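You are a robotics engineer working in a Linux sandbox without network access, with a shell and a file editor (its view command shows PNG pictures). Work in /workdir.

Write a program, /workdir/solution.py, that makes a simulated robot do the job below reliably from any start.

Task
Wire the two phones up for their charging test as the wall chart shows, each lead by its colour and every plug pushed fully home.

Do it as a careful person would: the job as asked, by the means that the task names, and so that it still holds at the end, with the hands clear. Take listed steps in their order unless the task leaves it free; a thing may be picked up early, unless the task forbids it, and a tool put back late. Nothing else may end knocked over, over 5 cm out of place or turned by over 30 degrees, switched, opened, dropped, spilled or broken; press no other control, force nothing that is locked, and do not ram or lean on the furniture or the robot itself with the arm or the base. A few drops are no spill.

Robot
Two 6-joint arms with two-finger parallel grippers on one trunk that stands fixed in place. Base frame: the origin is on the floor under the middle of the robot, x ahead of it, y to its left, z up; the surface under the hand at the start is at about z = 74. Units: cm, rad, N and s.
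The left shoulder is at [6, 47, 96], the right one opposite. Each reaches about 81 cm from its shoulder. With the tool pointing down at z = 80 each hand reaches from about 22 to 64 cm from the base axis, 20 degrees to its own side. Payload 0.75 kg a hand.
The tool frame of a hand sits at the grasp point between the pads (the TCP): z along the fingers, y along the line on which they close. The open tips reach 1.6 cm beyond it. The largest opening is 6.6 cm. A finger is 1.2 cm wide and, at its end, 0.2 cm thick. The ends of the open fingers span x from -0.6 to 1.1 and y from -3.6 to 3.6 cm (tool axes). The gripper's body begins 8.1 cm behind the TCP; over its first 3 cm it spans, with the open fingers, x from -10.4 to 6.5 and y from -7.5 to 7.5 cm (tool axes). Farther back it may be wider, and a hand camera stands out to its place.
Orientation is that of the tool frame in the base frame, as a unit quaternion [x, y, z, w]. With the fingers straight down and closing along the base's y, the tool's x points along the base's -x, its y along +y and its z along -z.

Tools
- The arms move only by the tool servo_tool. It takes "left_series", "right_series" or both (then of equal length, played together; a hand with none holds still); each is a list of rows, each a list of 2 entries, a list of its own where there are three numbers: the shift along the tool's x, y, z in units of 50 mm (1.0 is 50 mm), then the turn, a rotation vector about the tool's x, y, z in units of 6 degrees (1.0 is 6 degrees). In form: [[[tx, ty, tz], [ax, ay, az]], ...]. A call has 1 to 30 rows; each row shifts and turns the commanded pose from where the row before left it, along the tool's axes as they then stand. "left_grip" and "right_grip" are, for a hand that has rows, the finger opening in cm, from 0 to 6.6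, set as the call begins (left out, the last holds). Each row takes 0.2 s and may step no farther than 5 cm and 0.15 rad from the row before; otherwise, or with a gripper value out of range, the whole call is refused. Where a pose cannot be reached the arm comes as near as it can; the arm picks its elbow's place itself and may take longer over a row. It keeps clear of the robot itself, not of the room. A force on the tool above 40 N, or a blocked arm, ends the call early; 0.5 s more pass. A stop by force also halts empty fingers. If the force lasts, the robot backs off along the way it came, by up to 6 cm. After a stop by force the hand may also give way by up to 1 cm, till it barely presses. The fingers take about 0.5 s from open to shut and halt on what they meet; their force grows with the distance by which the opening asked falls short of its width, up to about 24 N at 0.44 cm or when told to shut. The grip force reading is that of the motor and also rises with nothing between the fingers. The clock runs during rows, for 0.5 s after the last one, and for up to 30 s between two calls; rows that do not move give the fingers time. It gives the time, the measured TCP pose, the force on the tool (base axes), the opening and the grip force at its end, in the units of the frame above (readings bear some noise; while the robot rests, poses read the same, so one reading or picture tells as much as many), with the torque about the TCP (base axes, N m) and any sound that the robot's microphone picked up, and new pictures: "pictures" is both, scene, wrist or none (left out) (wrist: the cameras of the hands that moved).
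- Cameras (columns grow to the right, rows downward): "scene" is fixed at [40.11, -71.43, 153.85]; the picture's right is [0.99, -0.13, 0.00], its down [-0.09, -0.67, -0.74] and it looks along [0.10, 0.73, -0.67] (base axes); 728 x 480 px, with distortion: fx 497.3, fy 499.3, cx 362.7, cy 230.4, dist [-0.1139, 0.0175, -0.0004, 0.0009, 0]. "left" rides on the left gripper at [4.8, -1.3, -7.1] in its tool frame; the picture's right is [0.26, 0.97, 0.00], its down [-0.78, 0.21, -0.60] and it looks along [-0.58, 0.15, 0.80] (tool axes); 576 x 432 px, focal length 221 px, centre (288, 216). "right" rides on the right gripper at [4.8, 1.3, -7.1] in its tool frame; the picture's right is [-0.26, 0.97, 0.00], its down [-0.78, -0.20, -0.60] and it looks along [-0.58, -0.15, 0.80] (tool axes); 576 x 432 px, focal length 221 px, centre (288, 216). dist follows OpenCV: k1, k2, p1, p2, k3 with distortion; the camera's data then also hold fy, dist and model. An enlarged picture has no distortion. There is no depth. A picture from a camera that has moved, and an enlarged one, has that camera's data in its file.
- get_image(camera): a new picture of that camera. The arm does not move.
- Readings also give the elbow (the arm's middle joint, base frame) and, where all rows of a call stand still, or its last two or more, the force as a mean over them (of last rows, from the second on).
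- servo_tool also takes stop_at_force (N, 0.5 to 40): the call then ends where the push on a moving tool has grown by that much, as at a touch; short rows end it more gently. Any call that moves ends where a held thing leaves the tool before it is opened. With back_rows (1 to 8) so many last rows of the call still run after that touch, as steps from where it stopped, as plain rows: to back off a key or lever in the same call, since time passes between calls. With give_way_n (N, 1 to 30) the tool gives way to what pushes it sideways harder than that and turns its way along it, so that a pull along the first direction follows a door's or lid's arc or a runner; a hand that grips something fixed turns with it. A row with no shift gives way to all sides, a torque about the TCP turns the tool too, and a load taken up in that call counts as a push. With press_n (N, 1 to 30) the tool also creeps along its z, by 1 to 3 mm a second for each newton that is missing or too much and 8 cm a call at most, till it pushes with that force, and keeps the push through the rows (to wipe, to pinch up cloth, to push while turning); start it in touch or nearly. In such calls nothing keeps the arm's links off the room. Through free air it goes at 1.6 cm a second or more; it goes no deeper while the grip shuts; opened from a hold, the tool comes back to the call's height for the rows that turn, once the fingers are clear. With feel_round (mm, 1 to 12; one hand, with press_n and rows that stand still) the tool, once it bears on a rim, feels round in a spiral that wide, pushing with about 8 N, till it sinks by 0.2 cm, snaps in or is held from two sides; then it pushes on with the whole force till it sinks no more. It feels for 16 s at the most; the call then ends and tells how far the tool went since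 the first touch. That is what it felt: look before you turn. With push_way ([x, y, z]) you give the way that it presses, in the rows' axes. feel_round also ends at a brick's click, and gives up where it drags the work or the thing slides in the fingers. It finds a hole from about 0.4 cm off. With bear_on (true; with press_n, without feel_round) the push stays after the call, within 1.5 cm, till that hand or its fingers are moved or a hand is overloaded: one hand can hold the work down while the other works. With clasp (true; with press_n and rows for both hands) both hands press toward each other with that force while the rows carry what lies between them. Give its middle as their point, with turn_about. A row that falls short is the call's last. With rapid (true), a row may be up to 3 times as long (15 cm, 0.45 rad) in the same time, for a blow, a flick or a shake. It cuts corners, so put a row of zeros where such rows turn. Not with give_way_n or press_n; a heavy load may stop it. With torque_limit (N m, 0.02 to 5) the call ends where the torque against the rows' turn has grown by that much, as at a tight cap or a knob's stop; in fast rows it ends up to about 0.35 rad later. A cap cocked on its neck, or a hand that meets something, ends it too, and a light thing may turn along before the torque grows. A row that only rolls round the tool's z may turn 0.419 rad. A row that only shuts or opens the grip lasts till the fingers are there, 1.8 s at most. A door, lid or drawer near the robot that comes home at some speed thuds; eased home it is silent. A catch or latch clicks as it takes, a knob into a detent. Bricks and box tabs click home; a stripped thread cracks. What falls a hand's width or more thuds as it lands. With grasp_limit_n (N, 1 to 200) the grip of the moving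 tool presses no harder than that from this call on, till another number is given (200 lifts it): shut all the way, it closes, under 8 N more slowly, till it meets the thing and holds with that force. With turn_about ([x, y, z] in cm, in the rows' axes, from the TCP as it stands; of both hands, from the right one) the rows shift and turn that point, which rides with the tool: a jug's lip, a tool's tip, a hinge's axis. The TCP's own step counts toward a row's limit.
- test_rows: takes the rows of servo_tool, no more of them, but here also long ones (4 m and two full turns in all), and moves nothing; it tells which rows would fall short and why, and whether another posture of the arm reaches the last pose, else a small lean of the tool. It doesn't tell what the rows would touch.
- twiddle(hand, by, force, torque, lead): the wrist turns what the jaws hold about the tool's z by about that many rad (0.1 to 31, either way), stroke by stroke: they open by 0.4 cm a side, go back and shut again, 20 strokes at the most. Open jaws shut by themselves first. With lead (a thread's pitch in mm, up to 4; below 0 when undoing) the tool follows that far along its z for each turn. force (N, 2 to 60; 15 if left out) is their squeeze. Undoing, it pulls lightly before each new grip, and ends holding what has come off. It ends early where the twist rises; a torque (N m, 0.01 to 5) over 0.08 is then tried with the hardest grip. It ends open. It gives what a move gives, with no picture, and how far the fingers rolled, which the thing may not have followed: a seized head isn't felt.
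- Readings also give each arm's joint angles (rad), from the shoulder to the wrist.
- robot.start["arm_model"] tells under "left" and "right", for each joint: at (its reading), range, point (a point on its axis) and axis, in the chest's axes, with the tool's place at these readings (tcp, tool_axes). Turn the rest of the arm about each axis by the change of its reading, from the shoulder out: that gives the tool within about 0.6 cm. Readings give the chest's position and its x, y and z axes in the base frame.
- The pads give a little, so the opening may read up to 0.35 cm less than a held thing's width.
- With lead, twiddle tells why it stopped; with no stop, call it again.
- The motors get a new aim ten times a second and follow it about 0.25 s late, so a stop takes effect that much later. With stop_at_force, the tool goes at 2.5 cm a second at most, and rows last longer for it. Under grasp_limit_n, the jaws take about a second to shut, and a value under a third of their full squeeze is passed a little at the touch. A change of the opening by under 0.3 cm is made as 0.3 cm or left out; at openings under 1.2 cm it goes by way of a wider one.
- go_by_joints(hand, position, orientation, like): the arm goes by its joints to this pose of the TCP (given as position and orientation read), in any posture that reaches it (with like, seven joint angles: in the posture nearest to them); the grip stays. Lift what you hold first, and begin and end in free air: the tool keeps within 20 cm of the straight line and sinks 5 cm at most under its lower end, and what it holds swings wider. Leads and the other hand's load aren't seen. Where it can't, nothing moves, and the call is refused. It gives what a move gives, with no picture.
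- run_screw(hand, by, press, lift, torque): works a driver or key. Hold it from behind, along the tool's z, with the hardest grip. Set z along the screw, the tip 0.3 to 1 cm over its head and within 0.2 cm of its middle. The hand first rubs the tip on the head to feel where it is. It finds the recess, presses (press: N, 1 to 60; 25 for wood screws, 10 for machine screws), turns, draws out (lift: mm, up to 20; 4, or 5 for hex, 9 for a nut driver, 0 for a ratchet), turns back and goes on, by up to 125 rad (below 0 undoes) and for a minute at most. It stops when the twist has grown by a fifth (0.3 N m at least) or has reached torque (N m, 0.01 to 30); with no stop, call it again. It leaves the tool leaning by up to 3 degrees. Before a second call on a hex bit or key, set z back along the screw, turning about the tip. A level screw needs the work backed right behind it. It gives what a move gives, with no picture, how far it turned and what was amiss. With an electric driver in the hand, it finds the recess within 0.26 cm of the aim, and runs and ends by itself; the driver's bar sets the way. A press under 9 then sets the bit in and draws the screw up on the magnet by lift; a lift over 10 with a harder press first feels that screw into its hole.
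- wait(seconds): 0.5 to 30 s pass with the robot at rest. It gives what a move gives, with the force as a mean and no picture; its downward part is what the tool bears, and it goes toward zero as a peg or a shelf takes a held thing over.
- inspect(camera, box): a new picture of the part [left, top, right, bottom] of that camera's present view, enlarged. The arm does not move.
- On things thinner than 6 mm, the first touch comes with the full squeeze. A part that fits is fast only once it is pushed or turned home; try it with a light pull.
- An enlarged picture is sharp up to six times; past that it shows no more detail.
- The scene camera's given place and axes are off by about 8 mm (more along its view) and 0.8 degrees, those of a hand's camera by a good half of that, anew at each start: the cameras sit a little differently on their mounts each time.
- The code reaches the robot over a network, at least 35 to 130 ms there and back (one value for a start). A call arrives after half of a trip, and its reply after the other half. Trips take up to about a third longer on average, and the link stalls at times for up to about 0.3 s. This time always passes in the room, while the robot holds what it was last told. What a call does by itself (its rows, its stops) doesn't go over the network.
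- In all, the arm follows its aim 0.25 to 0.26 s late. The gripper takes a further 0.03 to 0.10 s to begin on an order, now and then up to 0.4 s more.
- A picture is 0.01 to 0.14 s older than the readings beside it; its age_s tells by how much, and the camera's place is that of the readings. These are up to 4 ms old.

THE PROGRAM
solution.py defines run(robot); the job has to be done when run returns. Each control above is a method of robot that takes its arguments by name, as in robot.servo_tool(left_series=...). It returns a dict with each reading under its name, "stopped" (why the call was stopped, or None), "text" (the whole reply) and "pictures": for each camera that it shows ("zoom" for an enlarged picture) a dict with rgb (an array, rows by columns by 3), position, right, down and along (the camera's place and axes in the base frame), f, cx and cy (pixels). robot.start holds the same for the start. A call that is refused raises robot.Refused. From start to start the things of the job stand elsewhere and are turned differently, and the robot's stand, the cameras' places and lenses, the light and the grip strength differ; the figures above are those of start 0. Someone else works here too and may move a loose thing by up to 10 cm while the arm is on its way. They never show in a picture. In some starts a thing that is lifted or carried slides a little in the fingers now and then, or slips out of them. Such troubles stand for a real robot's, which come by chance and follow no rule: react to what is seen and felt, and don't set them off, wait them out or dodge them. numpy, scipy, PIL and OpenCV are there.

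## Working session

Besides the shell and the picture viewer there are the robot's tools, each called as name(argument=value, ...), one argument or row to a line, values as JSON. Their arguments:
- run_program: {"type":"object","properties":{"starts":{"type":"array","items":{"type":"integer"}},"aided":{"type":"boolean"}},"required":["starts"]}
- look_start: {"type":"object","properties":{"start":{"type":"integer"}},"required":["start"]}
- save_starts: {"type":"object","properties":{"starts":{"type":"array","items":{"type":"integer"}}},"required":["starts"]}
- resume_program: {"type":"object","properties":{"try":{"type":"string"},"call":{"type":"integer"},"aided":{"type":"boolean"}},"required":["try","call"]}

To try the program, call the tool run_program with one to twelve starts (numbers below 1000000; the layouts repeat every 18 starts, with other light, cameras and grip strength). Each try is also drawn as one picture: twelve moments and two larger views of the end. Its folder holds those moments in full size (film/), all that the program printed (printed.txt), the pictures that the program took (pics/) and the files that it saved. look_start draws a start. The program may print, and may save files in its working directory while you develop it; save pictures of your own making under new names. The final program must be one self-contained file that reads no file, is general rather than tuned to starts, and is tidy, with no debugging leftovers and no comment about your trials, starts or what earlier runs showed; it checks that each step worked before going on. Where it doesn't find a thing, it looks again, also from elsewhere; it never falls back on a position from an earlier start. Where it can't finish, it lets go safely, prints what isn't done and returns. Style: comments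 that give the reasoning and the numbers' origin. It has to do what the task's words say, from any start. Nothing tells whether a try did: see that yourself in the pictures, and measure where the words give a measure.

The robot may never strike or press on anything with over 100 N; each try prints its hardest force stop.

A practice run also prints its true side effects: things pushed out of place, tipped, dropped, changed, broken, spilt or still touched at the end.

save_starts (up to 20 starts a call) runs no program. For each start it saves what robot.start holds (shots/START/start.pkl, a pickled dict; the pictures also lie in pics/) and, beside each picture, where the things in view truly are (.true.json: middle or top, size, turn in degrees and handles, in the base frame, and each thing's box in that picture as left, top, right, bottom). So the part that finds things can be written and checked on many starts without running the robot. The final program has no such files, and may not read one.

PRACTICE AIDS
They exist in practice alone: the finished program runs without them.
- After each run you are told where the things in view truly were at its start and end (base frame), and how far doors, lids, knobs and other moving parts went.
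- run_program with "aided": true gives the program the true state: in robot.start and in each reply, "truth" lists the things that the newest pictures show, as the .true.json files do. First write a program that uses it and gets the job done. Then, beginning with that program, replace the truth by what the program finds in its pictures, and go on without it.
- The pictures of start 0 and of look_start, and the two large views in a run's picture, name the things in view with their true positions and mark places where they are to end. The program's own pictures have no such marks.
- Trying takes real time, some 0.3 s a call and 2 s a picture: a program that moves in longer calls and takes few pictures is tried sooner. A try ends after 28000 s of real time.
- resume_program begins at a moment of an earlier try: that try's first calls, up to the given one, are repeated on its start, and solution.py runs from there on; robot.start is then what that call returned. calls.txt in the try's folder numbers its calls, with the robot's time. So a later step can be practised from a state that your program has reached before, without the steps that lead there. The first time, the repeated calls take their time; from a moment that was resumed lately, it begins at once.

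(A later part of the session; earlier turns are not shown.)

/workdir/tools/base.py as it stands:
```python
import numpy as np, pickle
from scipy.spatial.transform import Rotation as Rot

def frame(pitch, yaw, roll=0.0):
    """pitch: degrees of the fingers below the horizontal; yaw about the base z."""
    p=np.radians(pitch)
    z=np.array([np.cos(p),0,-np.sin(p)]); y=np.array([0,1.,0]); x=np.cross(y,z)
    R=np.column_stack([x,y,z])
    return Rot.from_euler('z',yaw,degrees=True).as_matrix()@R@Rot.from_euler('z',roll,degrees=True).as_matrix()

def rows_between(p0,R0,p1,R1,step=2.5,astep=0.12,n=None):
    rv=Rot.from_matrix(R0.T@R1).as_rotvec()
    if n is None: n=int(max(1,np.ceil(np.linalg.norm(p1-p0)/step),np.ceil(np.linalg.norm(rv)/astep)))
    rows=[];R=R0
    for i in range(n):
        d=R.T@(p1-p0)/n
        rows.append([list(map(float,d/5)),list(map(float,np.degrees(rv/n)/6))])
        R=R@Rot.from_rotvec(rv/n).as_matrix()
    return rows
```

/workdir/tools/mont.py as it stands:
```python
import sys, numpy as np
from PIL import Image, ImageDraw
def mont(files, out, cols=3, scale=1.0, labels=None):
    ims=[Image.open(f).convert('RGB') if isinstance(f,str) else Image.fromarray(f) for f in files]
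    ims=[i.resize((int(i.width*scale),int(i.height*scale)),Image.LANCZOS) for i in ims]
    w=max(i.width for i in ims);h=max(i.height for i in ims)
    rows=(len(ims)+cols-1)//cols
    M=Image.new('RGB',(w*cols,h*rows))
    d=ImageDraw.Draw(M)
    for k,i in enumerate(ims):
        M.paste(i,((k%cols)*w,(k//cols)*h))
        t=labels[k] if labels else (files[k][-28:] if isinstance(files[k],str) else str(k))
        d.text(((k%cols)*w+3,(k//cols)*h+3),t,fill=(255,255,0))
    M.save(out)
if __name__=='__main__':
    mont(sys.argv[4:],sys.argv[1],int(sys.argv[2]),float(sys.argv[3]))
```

run_program(
  starts=[2],
  aided=true,
)

```text
start 2: the program ran to its end; ended at 20 s after 15 calls; force stops 0; side effects: none; picture: runs/002_start2/film.png
truly, at the start (base frame, cm): red lead middle [29.6, 0.0, 74.3]; red banana plug middle [41.8, -2.6, 74.5], turned -121.0 degrees; red banana plug middle [37.7, -9.5, 74.5], turned -121.0 degrees; black lead middle [34.0, 10.6, 74.3]; black banana plug middle [46.4, 11.9, 74.5], turned -103.0 degrees; black banana plug middle [44.7, 4.1, 74.5], turned -103.0 degrees; blue lead middle [27.1, -17.4, 74.2]; blue wide usb plug middle [39.0, -15.1, 74.5], turned -99.0 degrees; blue small usb plug middle [37.8, -23.0, 74.4], turned -99.0 degrees; white lead middle [30.0, -33.2, 74.2]; white wide usb plug middle [41.6, -29.6, 74.5], turned -92.0 degrees; white small usb plug middle [41.3, -37.6, 74.4], turned -92.0 degrees; charge meter middle [58.0, -9.5, 78.8], turned -90.0 degrees; bench supply middle [63.8, 11.0, 81.5], turned -77.0 degrees; phone holder middle [61.3, -33.0, 76.3], turned -98.0 degrees
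truly, at the end (base frame, cm): red lead middle [29.6, 0.0, 74.3]; red banana plug middle [41.8, -2.6, 74.5], turned -121.0 degrees; red banana plug middle [37.7, -9.5, 74.5], turned -121.0 degrees; black lead middle [34.0, 10.6, 74.3]; black banana plug middle [46.4, 11.9, 74.5], turned -103.0 degrees; black banana plug middle [44.7, 4.1, 74.5], turned -103.0 degrees; blue lead middle [27.1, -17.4, 74.2]; blue wide usb plug middle [39.0, -15.1, 74.5], turned -99.0 degrees; blue small usb plug middle [37.8, -23.0, 74.4], turned -99.0 degrees; white lead middle [30.0, -33.2, 74.2]; white wide usb plug middle [41.6, -29.6, 74.5], turned -92.0 degrees; white small usb plug middle [41.3, -37.6, 74.4], turned -92.0 degrees; charge meter middle [58.0, -9.5, 78.8], turned -90.0 degrees; bench supply middle [63.8, 11.0, 81.5], turned -77.0 degrees; phone holder middle [61.3, -33.0, 76.3], turned -98.0 degrees
 [0.0, 1.0, 0.0], [0.0, 0.0, 1.0]]
GO right [38, -30, 100] [0. 1. 0. 0.]
clock: 14.6
left_position: [34.84, 30.03, 103.75]
left_orientation: [0.0, 1.0, -0.004, -0.003]
left_wrist_force: [3.4, -2.5, 1.0]
left_torque: [0.02, 0.04, 0.04]
left_grip_width: 6.6
left_grip_force: 0.0
left_joint angles: [0.525, -0.079, 0.0, 1.737, 0.01, 1.484, 0.525]
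left_elbow: [9.12, 45.21, 126.4]
right_position: [37.85, -30.1, 100.01]
right_orientation: [-0.001, 1.0, -0.001, 0.002]
right_wrist_force: [-4.0, -1.6, -0.7]
right_torque: [0.0, -0.01, -0.02]
right_grip_width: 3.04
right_grip_force: 0.0
right_joint angles: [0.489, 0.023, 0.0, 1.745, -0.003, 1.374, 0.487]
right_elbow: [11.8, -43.91, 125.9]
right joints allow a turn about the tool's z of: [2.443, -3.491]
chest position: [0.01, 0.02, 96.0]
chest axes: [[1.0, 0.0, 0.0], [0.0, 1.0, 0.0], [0.0, 0.0, 1.0]]
GO left [46, 11, 81] [0.    0.866 0.    0.5  ]
clock: 17.9
left_position: [45.9, 11.12, 81.32]
left_orientation: [-0.003, 0.867, -0.003, 0.498]
left_wrist_force: [-1.0, 2.7, 2.3]
left_torque: [0.02, 0.07, -0.02]
left_grip_width: 1.52
left_grip_force: 0.1
left_joint angles: [1.007, 0.703, 0.0, 1.777, -1.646, 0.82, 2.36]
left_elbow: [18.8, 26.8, 115.0]
right_position: [37.85, -30.09, 100.08]
right_orientation: [-0.002, 1.0, 0.0, -0.001]
right_wrist_force: [-4.2, -1.5, -1.3]
right_torque: [0.01, -0.09, -0.05]
right_grip_width: 3.04
right_grip_force: 0.0
right_joint angles: [0.489, 0.024, 0.0, 1.74, 0.002, 1.381, 0.483]
right_elbow: [11.91, -43.9, 125.8]
left joints allow a turn about the tool's z of: [5.411, -0.698]
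chest position: [0.01, 0.02, 96.0]
chest axes: [[1.0, 0.0, 0.0], [0.0, 1.0, 0.0], [0.0, 0.0, 1.0]]
GO left [46, -4, 81] [0.    0.866 0.    0.5  ]
clock: 19.8
left_position: [46.31, -3.83, 81.47]
left_orientation: [-0.001, 0.865, -0.003, 0.502]
left_wrist_force: [-2.4, 6.3, 2.4]
left_torque: [-0.02, -0.04, -0.03]
left_grip_width: 1.52
left_grip_force: 0.1
left_joint angles: [1.147, 1.066, 0.0, 0.988, -1.239, 0.988, 1.845]
left_elbow: [18.02, 20.51, 105.3]
right_position: [37.87, -30.09, 100.1]
right_orientation: [-0.002, 1.0, 0.0, -0.001]
right_wrist_force: [-3.1, -1.0, -0.6]
right_torque: [0.02, -0.06, -0.02]
right_grip_width: 3.04
right_grip_force: 0.0
right_joint angles: [0.487, 0.024, 0.0, 1.738, 0.002, 1.381, 0.483]
right_elbow: [11.91, -43.9, 125.8]
left joints allow a turn about the tool's z of: [4.887, -1.222]
chest position: [0.01, 0.02, 96.0]
chest axes: [[1.0, 0.0, 0.0], [0.0, 1.0, 0.0], [0.0, 0.0, 1.0]]
```

```bash
cd /workdir; ls runs/002_start2 runs/002_start2/*/; head -30 runs/002_start2/printed.txt; cat runs/002_start2/calls.txt | cut -c1-200
```

```text
runs/002_start2:
calls.txt
film
film.png
pics
printed.txt
solution.py

runs/002_start2/film/:
00_0s.png
01_3s.png
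02_6s.png
03_8s.png
04_10s.png
05_11s.png
06_11s.png
07_12s.png
08_15s.png
09_18s.png
10_20s.png
11_20s.png

runs/002_start2/pics/:
000_left.json
000_left.png
000_right.json
000_right.png
000_scene.json
000_scene.png
001_zoom.json
001_zoom.png
002_zoom.json
002_zoom.png
003_zoom.json
003_zoom.png
004_left.json
004_left.png
004_scene.json
004_scene.png
005_right.json
005_right.png
005_scene.json
005_scene.png
006_zoom.json
006_zoom.png
007_right.json
007_right.png
007_scene.json
007_scene.png
008_zoom.json
008_zoom.png
009_right.json
009_right.png
009_scene.json
009_scene.png
010_zoom.json
010_zoom.png
011_right.json
011_right.png
011_scene.json
011_scene.png
012_right.json
012_right.png
012_scene.json
012_scene.png
013_right.json
013_right.png
013_scene.json
013_scene.png
014_left.json
014_left.png
014_scene.json
014_scene.png
015_left.json
015_left.png
015_scene.json
015_scene.png
['Refused', '__class__', '__delattr__', '__dict__', '__dir__', '__doc__', '__eq__', '__firstlineno__', '__format__', '__ge__', '__getattr__', '__getattribute__', '__getstate__', '__gt__', '__hash__', '__init__', '__init_subclass__', '__le__', '__lt__', '__module__', '__ne__', '__new__', '__reduce__', '__reduce_ex__', '__repr__', '__setattr__', '__sizeof__', '__static_attributes__', '__str__', '__subclasshook__', '__weakref__', '_answer', '_n', 'start']
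2.15 times; it has an f, cx and cy of its own
{'position': array([  4.28, -93.88, 115.55]), 'right': array([ 0.8235, -0.5672,  0.    ]), 'down': array([-0.151 , -0.2192, -0.9639]), 'along': array([ 0.5468,  0.7938, -0.2662]), 'f': 1240.6, 'cx': 25.4, 'cy': 479.6, 'age_s': 0.103} (479, 728, 3)
GO left [35, 30, 104] [0. 1. 0. 0.]
clock: 3.4
left_position: [34.93, 29.92, 103.77]
left_orientation: [-0.001, 1.0, -0.004, -0.002]
left_wrist_force: [2.6, -3.1, 0.4]
left_torque: [0.06, 0.05, 0.05]
left_grip_width: 6.6
left_grip_force: 0.1
left_joint angles: [0.527, -0.075, 0.0, 1.733, 0.009, 1.484, 0.527]
left_elbow: [9.2, 45.09, 126.39]
right_position: [33.58, -24.93, 105.33]
right_orientation: [-0.002, 1.0, -0.008, -0.007]
right_wrist_force: [-0.4, -0.2, -1.3]
right_torque: [0.06, -0.04, 0.04]
right_grip_width: 6.6
right_grip_force: 0.0
right_joint angles: [0.675, -0.007, 0.0, 1.602, -0.003, 1.567, 0.672]
right_elbow: [10.5, -43.39, 126.01]
left joints allow a turn about the tool's z of: [3.491, -2.443]
chest position: [0.01, 0.02, 96.0]
chest axes: [[1.0, 0.0, 0.0], [0.0, 1.0, 0.0], [0.0, 0.0, 1.0]]
GO right [42, -13, 84] [0.    0.924 0.    0.383]
clock: 6.3
left_position: [34.88, 29.97, 103.76]
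left_orientation: [0.0, 1.0, -0.004, -0.003]
left_wrist_force: [3.0, -1.6, 1.9]
left_torque: [0.04, 0.02, 0.02]
1 0.1 s inspect
2 0.3 s inspect
3 0.4 s inspect
4 3.4 s servo_tool
5 6.3 s servo_tool
6 6.5 s inspect
7 7.7 s servo_tool
8 7.9 s inspect
9 9.7 s servo_tool
10 9.8 s inspect
11 11.1 s servo_tool
12 12.2 s servo_tool
13 14.6 s servo_tool
14 17.9 s servo_tool
15 19.8 s servo_tool
```

View /workdir/runs/002_start2/film.png

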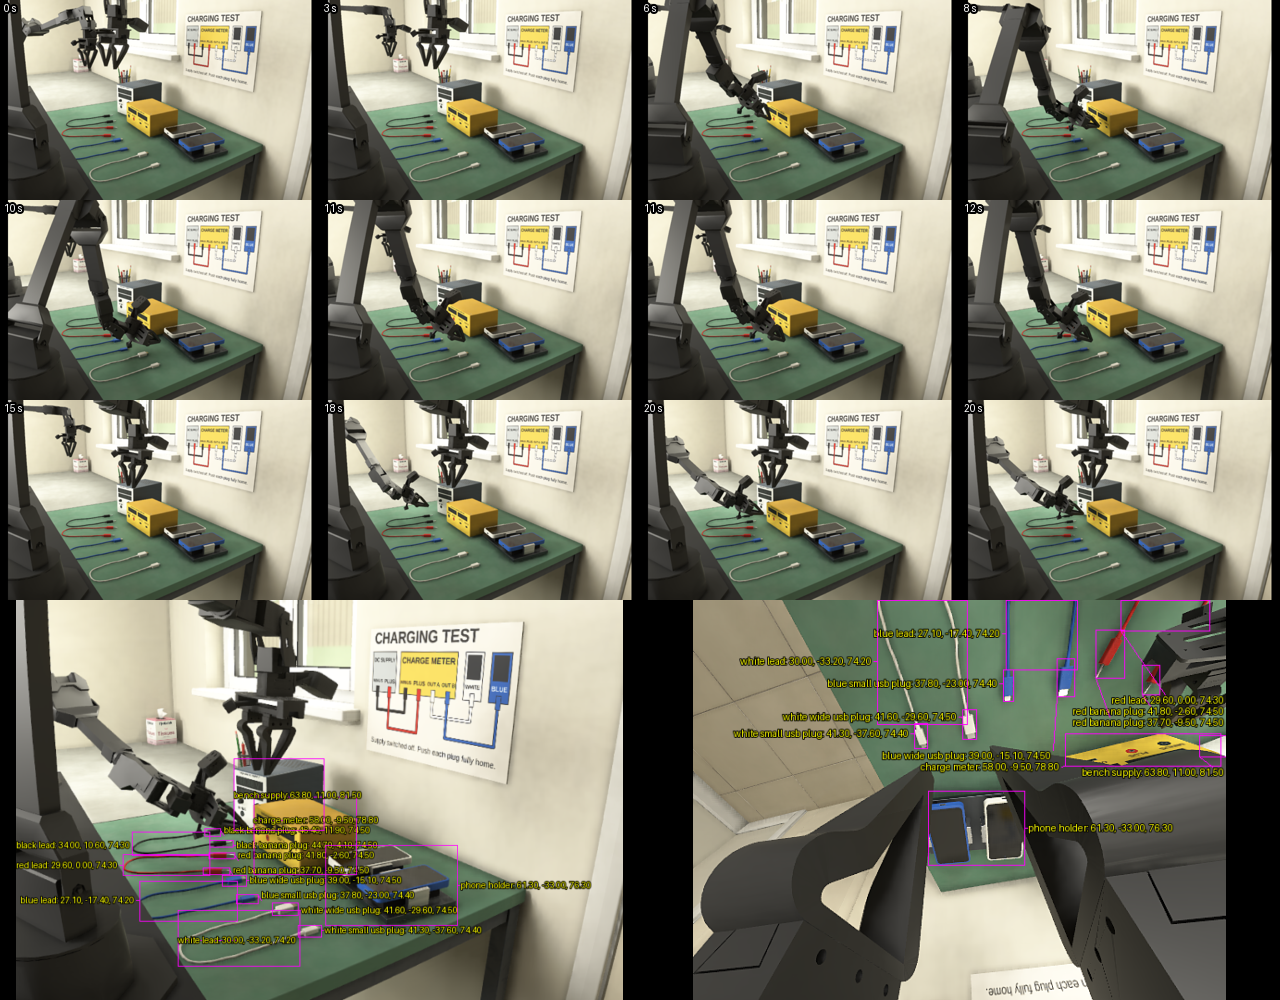

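```bash
cd /workdir; P=runs/002_start2/pics; python3 tools/mont.py view/a.png 2 1 $P/001_zoom.png $P/002_zoom.png $P/003_zoom.png $P/007_scene.png; python3 tools/mont.py view/b.png 3 1 $P/005_right.png $P/007_right.png $P/008_zoom.png $P/009_right.png $P/010_zoom.png $P/011_right.png $P/012_right.png $P/014_left.png $P/015_left.png; cat $P/008_zoom.json
```

```text
{"position": [37.44, -13.62, 78.88], "right": [0.1257, 0.9664, 0.2244], "down": [-0.1301, -0.2081, 0.9694], "along": [0.9835, -0.151, 0.0996], "f": 636.8, "cx": 288.0, "cy": 334.1, "age_s": 0.015}
```

View /workdir/view/a.png

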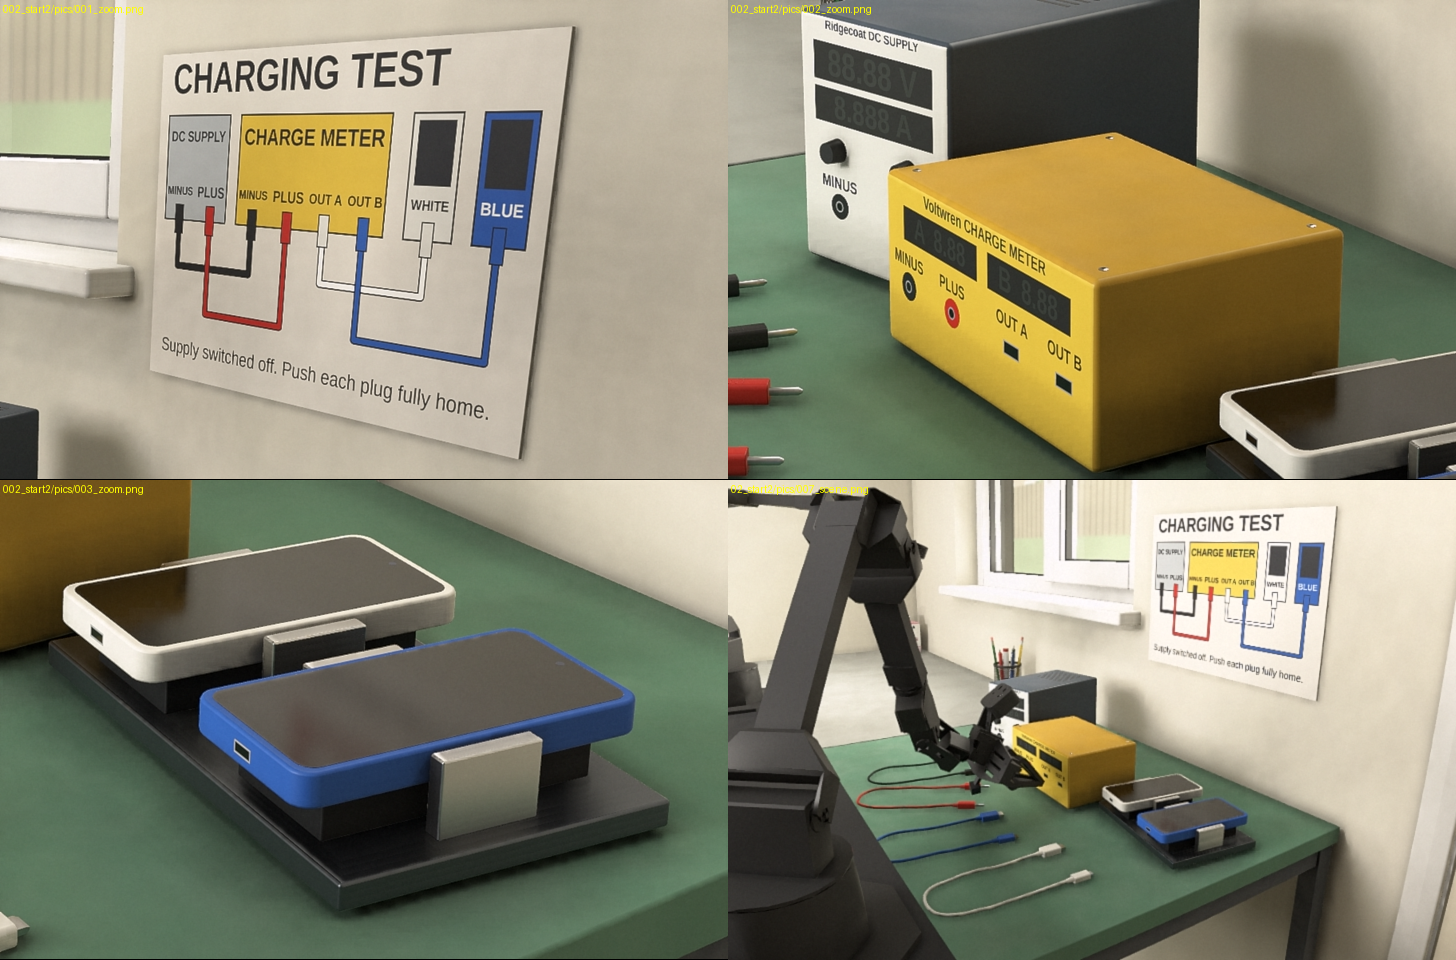

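View /workdir/view/b.png

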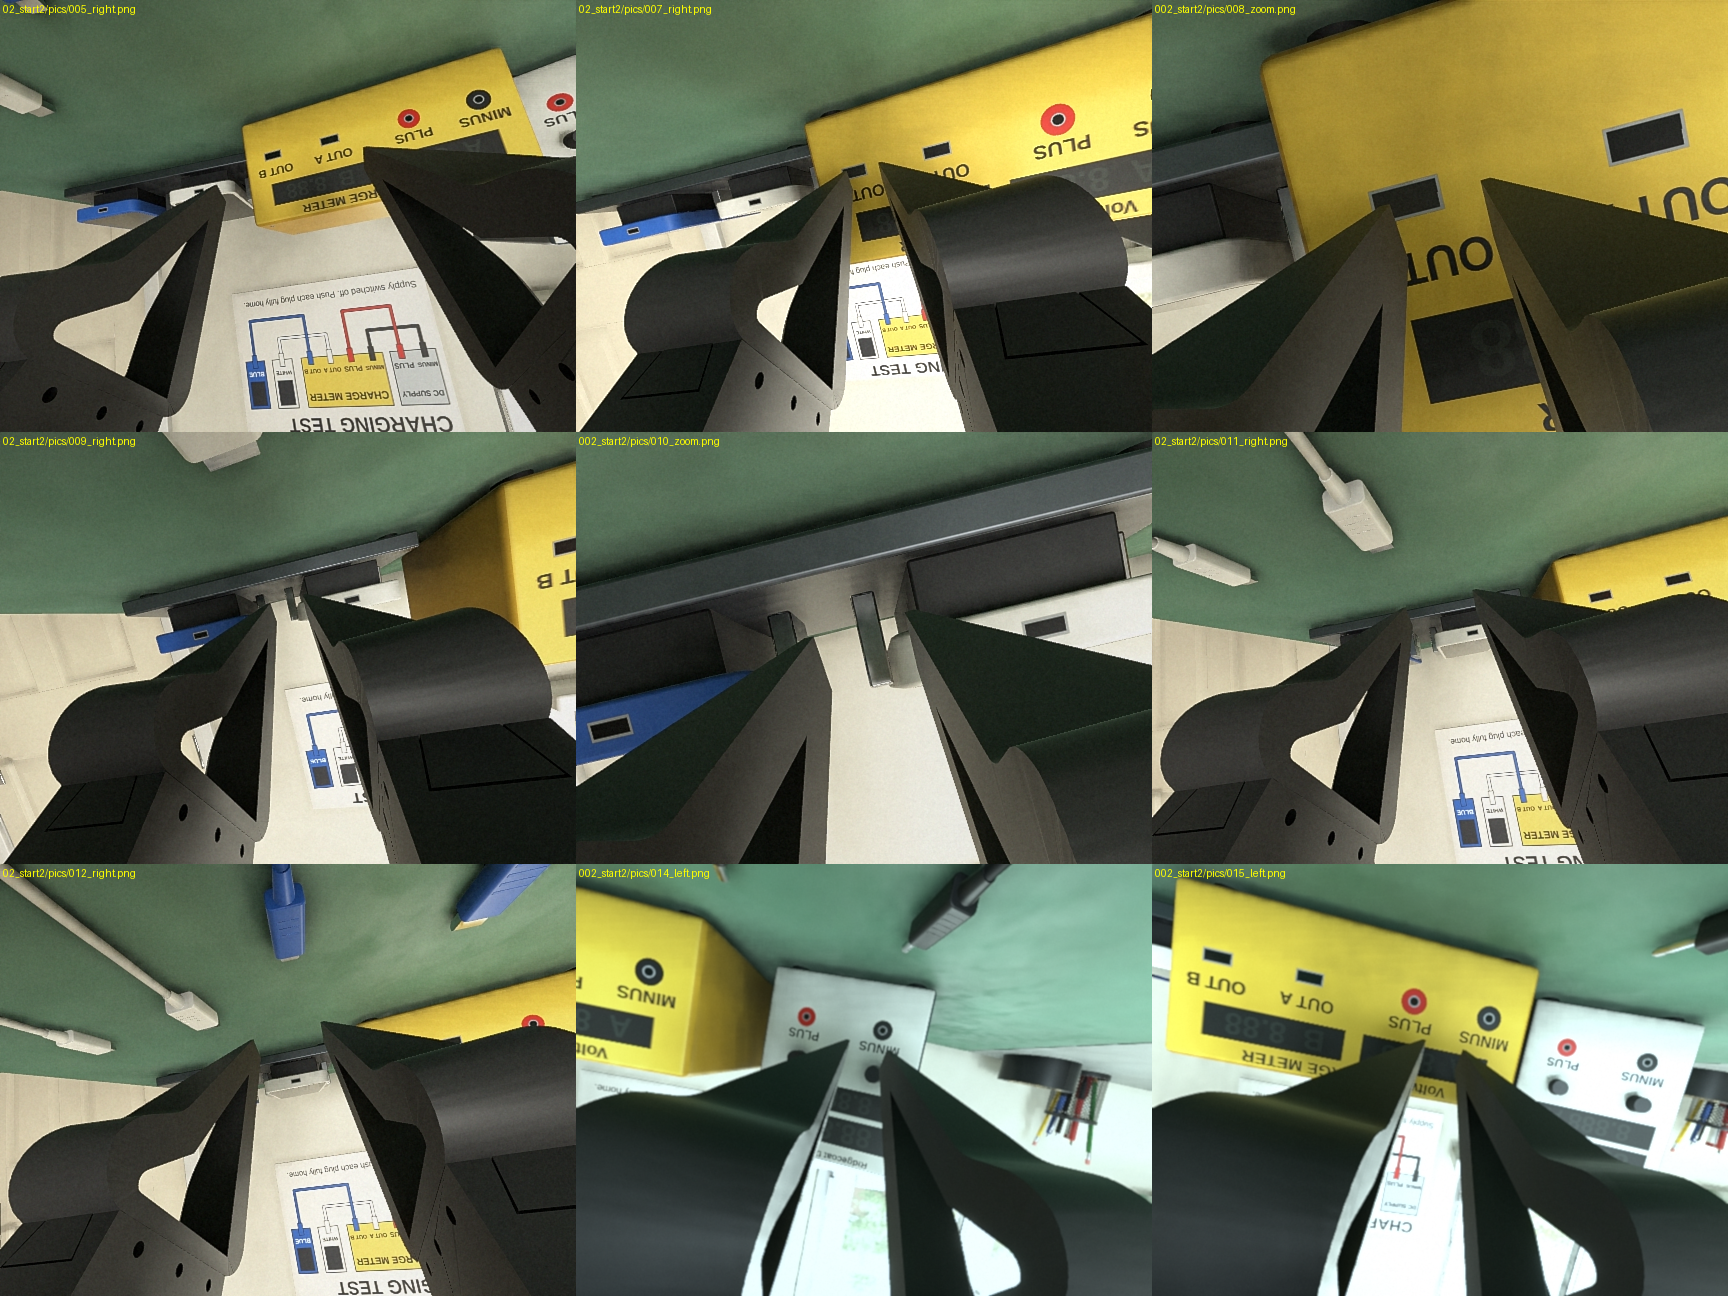

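```bash
cd /workdir; cat >> tools/base.py <<'E'

class Log:
    def __init__(self,robot):
        self.r=robot; self.start=robot.start; self.Refused=robot.Refused
        self.f=open('log.pkl','wb'); self.n=0
        self._put('start',{},robot.start)
    def _put(self,name,kw,rep):
        d={k:v for k,v in rep.items() if k!='pictures'}
        d['pictures']={c:{a:b for a,b in p.items() if a!='rgb'} for c,p in (rep.get('pictures') or {}).items()}
        pickle.dump((self.n,name,kw,d),self.f); self.f.flush()
    def __getattr__(self,name):
        def call(**kw):
            rep=getattr(self.r,name)(**kw); self.n+=1; self._put(name,kw,rep); return rep
        return call
E
cp tools/base.py solution.py
cat >> solution.py <<'E'
import time, os
def run(robot):
    print(os.getcwd(), os.path.exists('/workdir/tools'), os.cpu_count())
    robot=Log(robot); s=robot.start
    cmd={h:(np.array(s[h+'_position']),Rot.from_quat(s[h+'_orientation']).as_matrix()) for h in('left','right')}
    def go(h,p,R,grip=None,pics='wrist'):
        rows=rows_between(*cmd[h],np.array(p,float),R)
        kw={h+'_series':rows,'pictures':pics}
        if grip is not None: kw[h+'_grip']=grip
        t=time.time(); r=robot.servo_tool(**kw)
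        cmd[h]=(np.array(p,float),R)
        print(robot.n,'GO',h,p,r[h+'_position'],r['stopped'],round(time.time()-t,1))
        return r
    def zoom(P,k,h='right'):
        c=last['pictures'][h]; d=np.array(P)-c['position']
        u=c['cx']+c['f']*d@c['right']/(d@c['along']); v=c['cy']+c['f']*d@c['down']/(d@c['along'])
        w,hh=288/k,216/k
        u=np.clip(u,w,576-w); v=np.clip(v,hh,432-hh)
        t=time.time();robot.inspect(camera=h,box=[int(u-w),int(v-hh),int(u+w),int(v+hh)]); print(robot.n,'zoom',P,k,round(time.time()-t,1))
    go('left',[30,45,104],frame(90,0),pics='none')
    last=go('right',[40,-11,87],frame(30,0)); zoom([51,-9.5,79],2)
    last=go('right',[44,-15,83],frame(30,0)); zoom([51,-14.5,78.5],3)
    last=go('right',[44,-6,83],frame(30,0)); zoom([51,-4.5,78.5],3)
    last=go('right',[42,6,92],frame(30,13)); zoom([54.5,9,81],2)
    last=go('right',[46,6,84],frame(30,13)); zoom([54.5,9,79],3)
    go('right',[40,-20,87],frame(30,0),pics='none')
    last=go('right',[42,-32,84],frame(30,-8)); zoom([53.7,-32,77],2)
    last=go('right',[48,-28,81],frame(30,-8)); zoom([54.4,-27,78],4)
    last=go('right',[56,-33,100],frame(110,-8)); zoom([61,-33,78],2)
    # plugs from above and obliquely
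    for P,yaw in(([41.6,-29.6,74.5],-2),([41.3,-37.6,74.4],-2),([41.8,-2.6,74.5],-31)):
        go('right',[P[0],P[1],88],frame(90,yaw),pics='none')
        last=go('right',[P[0]+3,P[1]-1,78.5],frame(90,yaw)); zoom(P,2.5)
        last=go('right',[P[0]-1,P[1]-1,78],frame(60,yaw)); zoom(P,4)
        go('right',[P[0]-1,P[1]-3,85],frame(60,yaw+40),pics='none')
        last=go('right',[P[0]+1,P[1]-0,79],frame(45,yaw+85)); zoom(P,3)
        go('right',[P[0],P[1],88],frame(90,yaw),pics='none')
    go('right',[50,-10,92],frame(70,0))
    for g in (6.6,3,0):
        last=go('right',[50,-10,92],frame(70,0),grip=g,pics='none');robot.wait(seconds=1)
        robot.get_image(camera='right')
        robot.inspect(camera='right',box=[192,110,384,254])
E
```

```text
(no output)
```

run_program(
  starts=[2],
  aided=true,
)

```text
start 2: the program ran to its end; ended at 65 s after 58 calls; force stops 2, the hardest at 40 N; side effects: none; picture: runs/003_start2/film.png
truly, at the start (base frame, cm): red lead middle [29.6, 0.0, 74.3]; red banana plug middle [41.8, -2.6, 74.5], turned -121.0 degrees; red banana plug middle [37.7, -9.5, 74.5], turned -121.0 degrees; black lead middle [34.0, 10.6, 74.3]; black banana plug middle [46.4, 11.9, 74.5], turned -103.0 degrees; black banana plug middle [44.7, 4.1, 74.5], turned -103.0 degrees; blue lead middle [27.1, -17.4, 74.2]; blue wide usb plug middle [39.0, -15.1, 74.5], turned -99.0 degrees; blue small usb plug middle [37.8, -23.0, 74.4], turned -99.0 degrees; white lead middle [30.0, -33.2, 74.2]; white wide usb plug middle [41.6, -29.6, 74.5], turned -92.0 degrees; white small usb plug middle [41.3, -37.6, 74.4], turned -92.0 degrees; charge meter middle [58.0, -9.5, 78.8], turned -90.0 degrees; bench supply middle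 [63.8, 11.0, 81.5], turned -77.0 degrees; phone holder middle [61.3, -33.0, 76.3], turned -98.0 degrees
truly, at the end (base frame, cm): red lead middle [29.6, 0.0, 74.3]; red banana plug middle [41.8, -2.6, 74.5], turned -121.0 degrees; red banana plug middle [37.7, -9.5, 74.5], turned -121.0 degrees; black lead middle [34.0, 10.6, 74.3]; black banana plug middle [46.4, 11.9, 74.5], turned -103.0 degrees; black banana plug middle [44.7, 4.1, 74.5], turned -103.0 degrees; blue lead middle [27.1, -17.4, 74.2]; blue wide usb plug middle [39.0, -15.1, 74.5], turned -99.0 degrees; blue small usb plug middle [37.8, -23.0, 74.4], turned -99.0 degrees; white lead middle [30.0, -33.2, 74.2]; white wide usb plug middle [41.6, -29.6, 74.5], turned -92.0 degrees; white small usb plug middle [41.3, -37.6, 74.4], turned -92.0 degrees; phone holder middle [61.3, -33.0, 76.3], turned -98.0 degrees; charge meter middle [58.0, -9.5, 78.8], turned -90.0 degrees
-6.31, 83.06] None 1.4
7 zoom [51, -4.5, 78.5] 3 0.4
8 GO right [42, 6, 92] [42.11, 5.63, 91.76] None 1.6
9 zoom [54.5, 9, 81] 2 0.7
10 GO right [46, 6, 84] [45.85, 5.69, 83.79] None 1.2
11 zoom [54.5, 9, 79] 3 0.4
12 GO right [40, -20, 87] [40.23, -19.76, 86.79] None 1.7
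13 GO right [42, -32, 84] [42.33, -31.66, 84.26] None 1.6
14 zoom [53.7, -32, 77] 2 0.6
15 GO right [48, -28, 81] [48.0, -27.76, 81.32] None 1.1
16 zoom [54.4, -27, 78] 4 0.4
17 GO right [56, -33, 100] [55.79, -32.31, 98.37] None 2.3
18 zoom [61, -33, 78] 2 0.5
19 GO right [41.6, -29.6, 88] [42.22, -29.33, 85.19] None 1.6
20 GO right [44.6, -30.6, 78.5] [45.68, -30.25, 76.52] None 2.0
21 zoom [41.6, -29.6, 74.5] 2.5 0.5
22 GO right [40.6, -30.6, 78] [42.42, -30.24, 75.87] None 1.7
23 zoom [41.6, -29.6, 74.5] 4 0.5
24 GO right [40.6, -32.6, 85] [41.54, -31.51, 80.08] None 1.1
25 GO right [42.6, -29.6, 79] [41.53, -31.53, 80.08] None 1.3
26 zoom [41.6, -29.6, 74.5] 3 0.4
27 GO right [41.6, -29.6, 88] [41.09, -31.85, 80.25] None 0.8
28 GO right [41.3, -37.6, 88] [41.94, -33.94, 80.35] None 0.9
29 GO right [44.3, -38.6, 78.5] [49.27, -32.02, 75.55] stopped in row 5 (right hand): the force on the tool passed its limit at 40 N (the readings are from after the stop); the commanded pose is now the measured one 1.8
30 zoom [41.3, -37.6, 74.4] 2.5 0.6
31 GO right [40.3, -38.6, 78] [48.46, -32.06, 75.39] None 1.5
32 zoom [41.3, -37.6, 74.4] 4 0.4
33 GO right [40.3, -40.6, 85] [48.44, -32.06, 75.41] None 0.6
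34 GO right [42.3, -37.6, 79] [48.45, -32.03, 75.44] None 0.9
35 zoom [41.3, -37.6, 74.4] 3 0.3
36 GO right [41.3, -37.6, 88] [46.4, -30.68, 83.5] None 1.8
37 GO right [41.8, -2.6, 88] [61.51, -23.07, 84.96] None 1.7
38 GO right [44.8, -3.6, 78.5] [63.25, -24.77, 80.48] None 1.4
39 zoom [41.8, -2.6, 74.5] 2.5 0.5
40 GO right [40.8, -3.6, 78] [63.15, -24.6, 80.7] None 1.1
41 zoom [41.8, -2.6, 74.5] 4 0.4
42 GO right [40.8, -5.6, 85] [60.49, -28.64, 82.08] None 1.1
43 GO right [42.8, -2.6, 79] [61.48, -28.19, 81.58] stopped in row 4 (right hand): the force on the tool passed its limit at 40 N (the readings are from after the stop); the commanded pose is now the measured one 1.7
44 zoom [41.8, -2.6, 74.5] 3 0.5
45 GO right [41.8, -2.6, 88] [62.28, -29.93, 87.68] None 2.0
46 GO right [50, -10, 92] [61.43, -41.41, 88.29] None 1.7
47 GO right [50, -10, 92] [61.32, -41.43, 88.18] None 0.8
51 GO right [50, -10, 92] [61.31, -41.47, 88.22] None 0.5
55 GO right [50, -10, 92] [61.32, -41.51, 88.27] None 0.6
```

```bash
cd /workdir; ls runs; ls runs/003*/
```

```text
002_start2
003_start2
calls.txt
film
film.png
log.pkl
pics
printed.txt
solution.py
```

```bash
cd /workdir; cat > tools/lg.py <<'E'
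import pickle, glob, numpy as np, json
from PIL import Image
def load(d):
    out=[]
    with open(d+'/log.pkl','rb') as f:
        while True:
            try: out.append(pickle.load(f))
            except (EOFError,pickle.UnpicklingError): break
    return out
def pic(d,n,cam=None):
    f=glob.glob(f'{d}/pics/{n:03d}_{cam or "*"}.png')[0]
    c=json.load(open(f[:-4]+'.json'))
    c={k:(np.array(v) if isinstance(v,list) else v) for k,v in c.items()}
    c['rgb']=np.array(Image.open(f).convert('RGB'))
    return c
E
head -3 runs/003_start2/printed.txt; python3 - <<'E'
import sys; sys.path.insert(0,'tools')
from lg import *
L=load('runs/003_start2')
for n in (15,17,19,24,25):
    print(n,L[n][1]); print('\n'.join(l for l in L[n][3]['text'].split('\n') if not l.startswith(('left','chest')))); print([k for k in L[n][3]])
print(L[17][3]['truth'][:2])
E
P=runs/003_start2/pics; python3 tools/mont.py view/a.png 3 1 $P/00[2-9]_*.png $P/01[01]*.png $P/01[46]*.png
```

```text
/workdir/runs/003_start2 True 2
1 GO left [30, 45, 104] [29.96, 44.76, 103.81] None 2.1
2 GO right [40, -11, 87] [40.19, -11.45, 86.96] None 2.0
15 servo_tool
clock: 20.0
right_position: [48.0, -27.76, 81.32]
right_orientation: [0.059, 0.864, -0.032, 0.499]
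right_wrist_force: [-2.8, -2.3, 2.1]
right_torque: [0.01, -0.09, 0.0]
right_grip_width: 6.6
right_grip_force: 0.1
right_joint angles: [0.714, 0.541, 0.0, 2.178, -2.025, 0.806, 2.704]
right_elbow: [21.51, -33.58, 118.69]
right joints allow a turn about the tool's z of: [0.349, -5.76]
['stopped', 'text', 'clock', 'left_position', 'left_orientation', 'left_wrist_force', 'left_torque', 'left_grip_width', 'left_grip_force', 'left_joint angles', 'left_elbow', 'right_position', 'right_orientation', 'right_wrist_force', 'right_torque', 'right_grip_width', 'right_grip_force', 'right_joint angles', 'right_elbow', "right joints allow a turn about the tool's z of", 'chest position', 'chest axes', 'truth', 'pictures']
17 servo_tool
clock: 23.3
right_position: [55.79, -32.31, 98.37]
right_orientation: [0.066, 0.99, 0.013, -0.127]
right_wrist_force: [-5.7, -1.2, -2.8]
right_torque: [0.22, -0.88, -0.11]
right_grip_width: 6.6
right_grip_force: 0.0
right_joint angles: [0.248, 0.969, 0.0, 0.278, 0.122, 2.129, 0.433]
right_elbow: [33.19, -40.11, 108.09]
right hand out of reach, approached as far as the arm can: row 12 (row 12: the arm is stretched; short by 1.5 cm and 0.087 rad)
right joints allow a turn about the tool's z of: [2.618, -3.491]
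['stopped', 'text', 'clock', 'left_position', 'left_orientation', 'left_wrist_force', 'left_torque', 'left_grip_width', 'left_grip_force', 'left_joint angles', 'left_elbow', 'right_position', 'right_orientation', 'right_wrist_force', 'right_torque', 'right_grip_width', 'right_grip_force', 'right_joint angles', 'right_elbow', 'right hand out of reach, approached as far as the arm can', "right joints allow a turn about the tool's z of", 'chest position', 'chest axes', 'truth', 'pictures']
19 servo_tool
clock: 25.8
right_position: [42.22, -29.33, 85.19]
right_orientation: [0.018, 0.999, -0.004, 0.037]
right_wrist_force: [4.3, 2.2, -1.2]
right_torque: [0.04, 0.01, 0.01]
right_grip_width: 6.6
right_grip_force: 0.0
right_joint angles: [0.475, 0.311, 0.0, 1.888, -0.054, 0.883, 0.541]
right_elbow: [19.2, -40.2, 122.69]
right joints allow a turn about the tool's z of: [2.443, -3.491]
['stopped', 'text', 'clock', 'left_position', 'left_orientation', 'left_wrist_force', 'left_torque', 'left_grip_width', 'left_grip_force', 'left_joint angles', 'left_elbow', 'right_position', 'right_orientation', 'right_wrist_force', 'right_torque', 'right_grip_width', 'right_grip_force', 'right_joint angles', 'right_elbow', "right joints allow a turn about the tool's z of", 'chest position', 'chest axes', 'truth', 'pictures']
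24 servo_tool
clock: 31.1
right_position: [41.54, -31.51, 80.08]
right_orientation: [-0.22, 0.93, 0.047, 0.289]
right_wrist_force: [2.0, 5.0, -2.4]
right_torque: [0.18, 0.02, -0.39]
right_grip_width: 6.6
right_grip_force: 0.0
right_joint angles: [0.417, 0.272, 0.0, 2.391, -3.039, 0.117, 2.988]
right_elbow: [18.6, -41.4, 123.28]
right hand out of reach, approached as far as the arm can: row 5 (row 5: joint 4 at its end (1 is at the shoulder); short by 0.9 cm and 0.087 rad)
right joints allow a turn about the tool's z of: [0.175, -5.934]
['stopped', 'text', 'clock', 'left_position', 'left_orientation', 'left_wrist_force', 'left_torque', 'left_grip_width', 'left_grip_force', 'left_joint angles', 'left_elbow', 'right_position', 'right_orientation', 'right_wrist_force', 'right_torque', 'right_grip_width', 'right_grip_force', 'right_joint angles', 'right_elbow', 'right hand out of reach, approached as far as the arm can', "right joints allow a turn about the tool's z of", 'chest position', 'chest axes', 'truth', 'pictures']
25 servo_tool
clock: 31.9
right_position: [41.53, -31.53, 80.08]
right_orientation: [-0.216, 0.931, 0.048, 0.289]
right_wrist_force: [1.4, 5.7, -3.4]
right_torque: [0.27, 0.05, -0.52]
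right_grip_width: 6.6
right_grip_force: 0.1
right_joint angles: [0.417, 0.272, 0.0, 2.391, -3.037, 0.115, 2.993]
right_elbow: [18.6, -41.4, 123.28]
right hand out of reach, approached as far as the arm can: row 1 (row 1: joint 4 at its end (1 is at the shoulder); short by 0.9 cm and 0.105 rad)
right joints allow a turn about the tool's z of: [0.175, -5.934]
['stopped', 'text', 'clock', 'left_position', 'left_orientation', 'left_wrist_force', 'left_torque', 'left_grip_width', 'left_grip_force', 'left_joint angles', 'left_elbow', 'right_position', 'right_orientation', 'right_wrist_force', 'right_torque', 'right_grip_width', 'right_grip_force', 'right_joint angles', 'right_elbow', 'right hand out of reach, approached as far as the arm can', "right joints allow a turn about the tool's z of", 'chest position', 'chest axes', 'truth', 'pictures']
[{'name': 'red lead', 'centre': [29.6, 0.0, 74.3], 'corners': [[22.3, 1.0, 74.2], [35.6, -8.2, 74.5], [39.6, -1.3, 74.5], [25.3, 5.7, 74.2]], 'top_z': 74.6}, {'name': 'red banana plug', 'centre': [41.8, -2.6, 74.5], 'size': [1.1, 1.1, 5.3], 'yaw': -121.0, 'tilt': 90, 'foot_top_z': [74.0, 75.1]}]Traceback (most recent call last):
  File "/workdir/tools/mont.py", line 16, in <module>
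    mont(sys.argv[4:],sys.argv[1],int(sys.argv[2]),float(sys.argv[3]))
    ~~~~^^^^^^^^^^^^^^^^^^^^^^^^^^^^^^^^^^^^^^^^^^^^^^^^^^^^^^^^^^^^^^
  File "/workdir/tools/mont.py", line 4, in mont
    ims=[Image.open(f).convert('RGB') if isinstance(f,str) else Image.fromarray(f) for f in files]
         ~~~~~~~~~~^^^
    fp = builtins.open(filename, "rb")
FileNotFoundError: [Errno 2] No such file or directory: 'runs/003_start2/pics/01[46]*.png'
```

View /workdir/view/a.png

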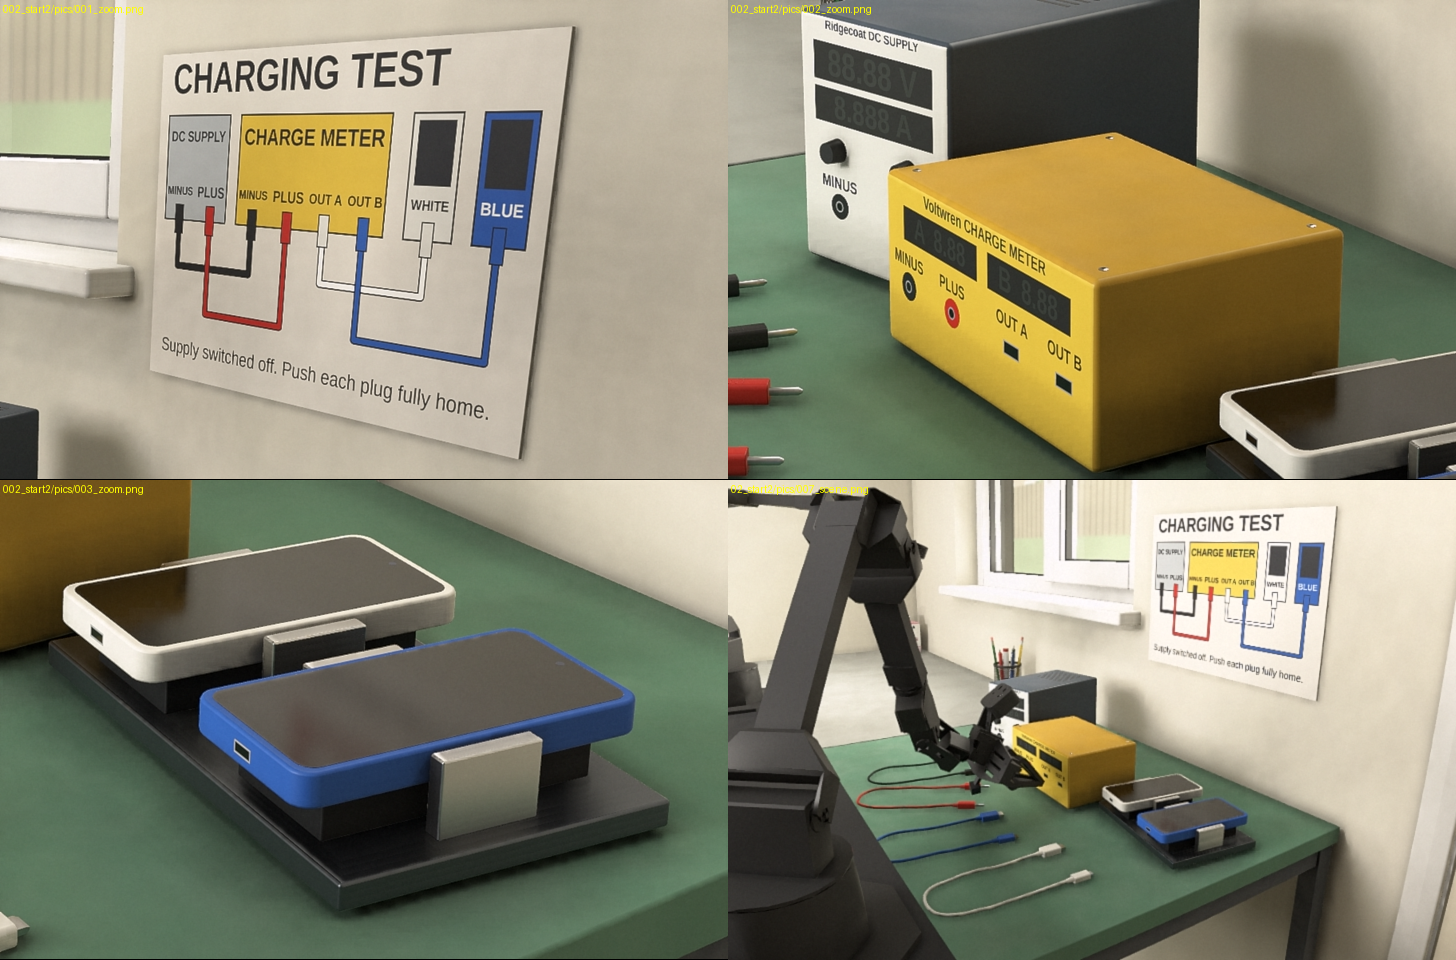

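```bash
cd /workdir; P=runs/003_start2/pics; ls $P | grep png | tr '\n' ' '; python3 tools/mont.py view/a.png 3 1 $P/00[1-9]_*.png $P/01[0-3]*.png; cat $P/002*.json; grep -n . runs/003_start2/printed.txt | head -20
```

```text
000_left.png 000_right.png 000_scene.png 002_right.png 004_zoom.png 005_right.png 006_zoom.png 007_right.png 008_zoom.png 009_right.png 011_zoom.png 012_right.png 013_zoom.png 015_right.png 017_zoom.png 018_right.png 019_zoom.png 020_right.png 021_zoom.png 024_right.png 025_zoom.png 026_right.png 027_zoom.png 030_right.png 031_zoom.png 034_right.png 036_zoom.png 037_right.png 038_zoom.png 040_right.png 041_zoom.png 045_right.png 046_zoom.png 047_right.png 048_zoom.png 051_right.png 052_zoom.png 054_right.png 058_right.png 059_zoom.png 063_right.png 064_zoom.png 067_right.png 068_zoom.png {"position": [31.68, -10.21, 86.45], "right": [0.1381, 0.9667, 0.2152], "down": [-0.1223, -0.199, 0.9723], "along": [0.9829, -0.1607, 0.0908], "f": 221.1, "cx": 288.0, "cy": 216.0, "age_s": 0.017}1:/workdir/runs/003_start2 True 2
2:1 GO left [30, 45, 104] [29.96, 44.76, 103.81] None 2.1
3:2 GO right [40, -11, 87] [40.19, -11.45, 86.96] None 2.0
4:3 zoom [51, -9.5, 79] 2 0.7
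5:4 GO right [44, -15, 83] [44.15, -14.71, 83.64] None 1.1
6:5 zoom [51, -14.5, 78.5] 3 0.4
7:6 GO right [44, -6, 83] [44.0, -6.31, 83.06] None 1.4
8:7 zoom [51, -4.5, 78.5] 3 0.4
9:8 GO right [42, 6, 92] [42.11, 5.63, 91.76] None 1.6
10:9 zoom [54.5, 9, 81] 2 0.7
11:10 GO right [46, 6, 84] [45.85, 5.69, 83.79] None 1.2
12:11 zoom [54.5, 9, 79] 3 0.4
13:12 GO right [40, -20, 87] [40.23, -19.76, 86.79] None 1.7
14:13 GO right [42, -32, 84] [42.33, -31.66, 84.26] None 1.6
15:14 zoom [53.7, -32, 77] 2 0.6
16:15 GO right [48, -28, 81] [48.0, -27.76, 81.32] None 1.1
17:16 zoom [54.4, -27, 78] 4 0.4
18:17 GO right [56, -33, 100] [55.79, -32.31, 98.37] None 2.3
19:18 zoom [61, -33, 78] 2 0.5
20:19 GO right [41.6, -29.6, 88] [42.22, -29.33, 85.19] None 1.6
```

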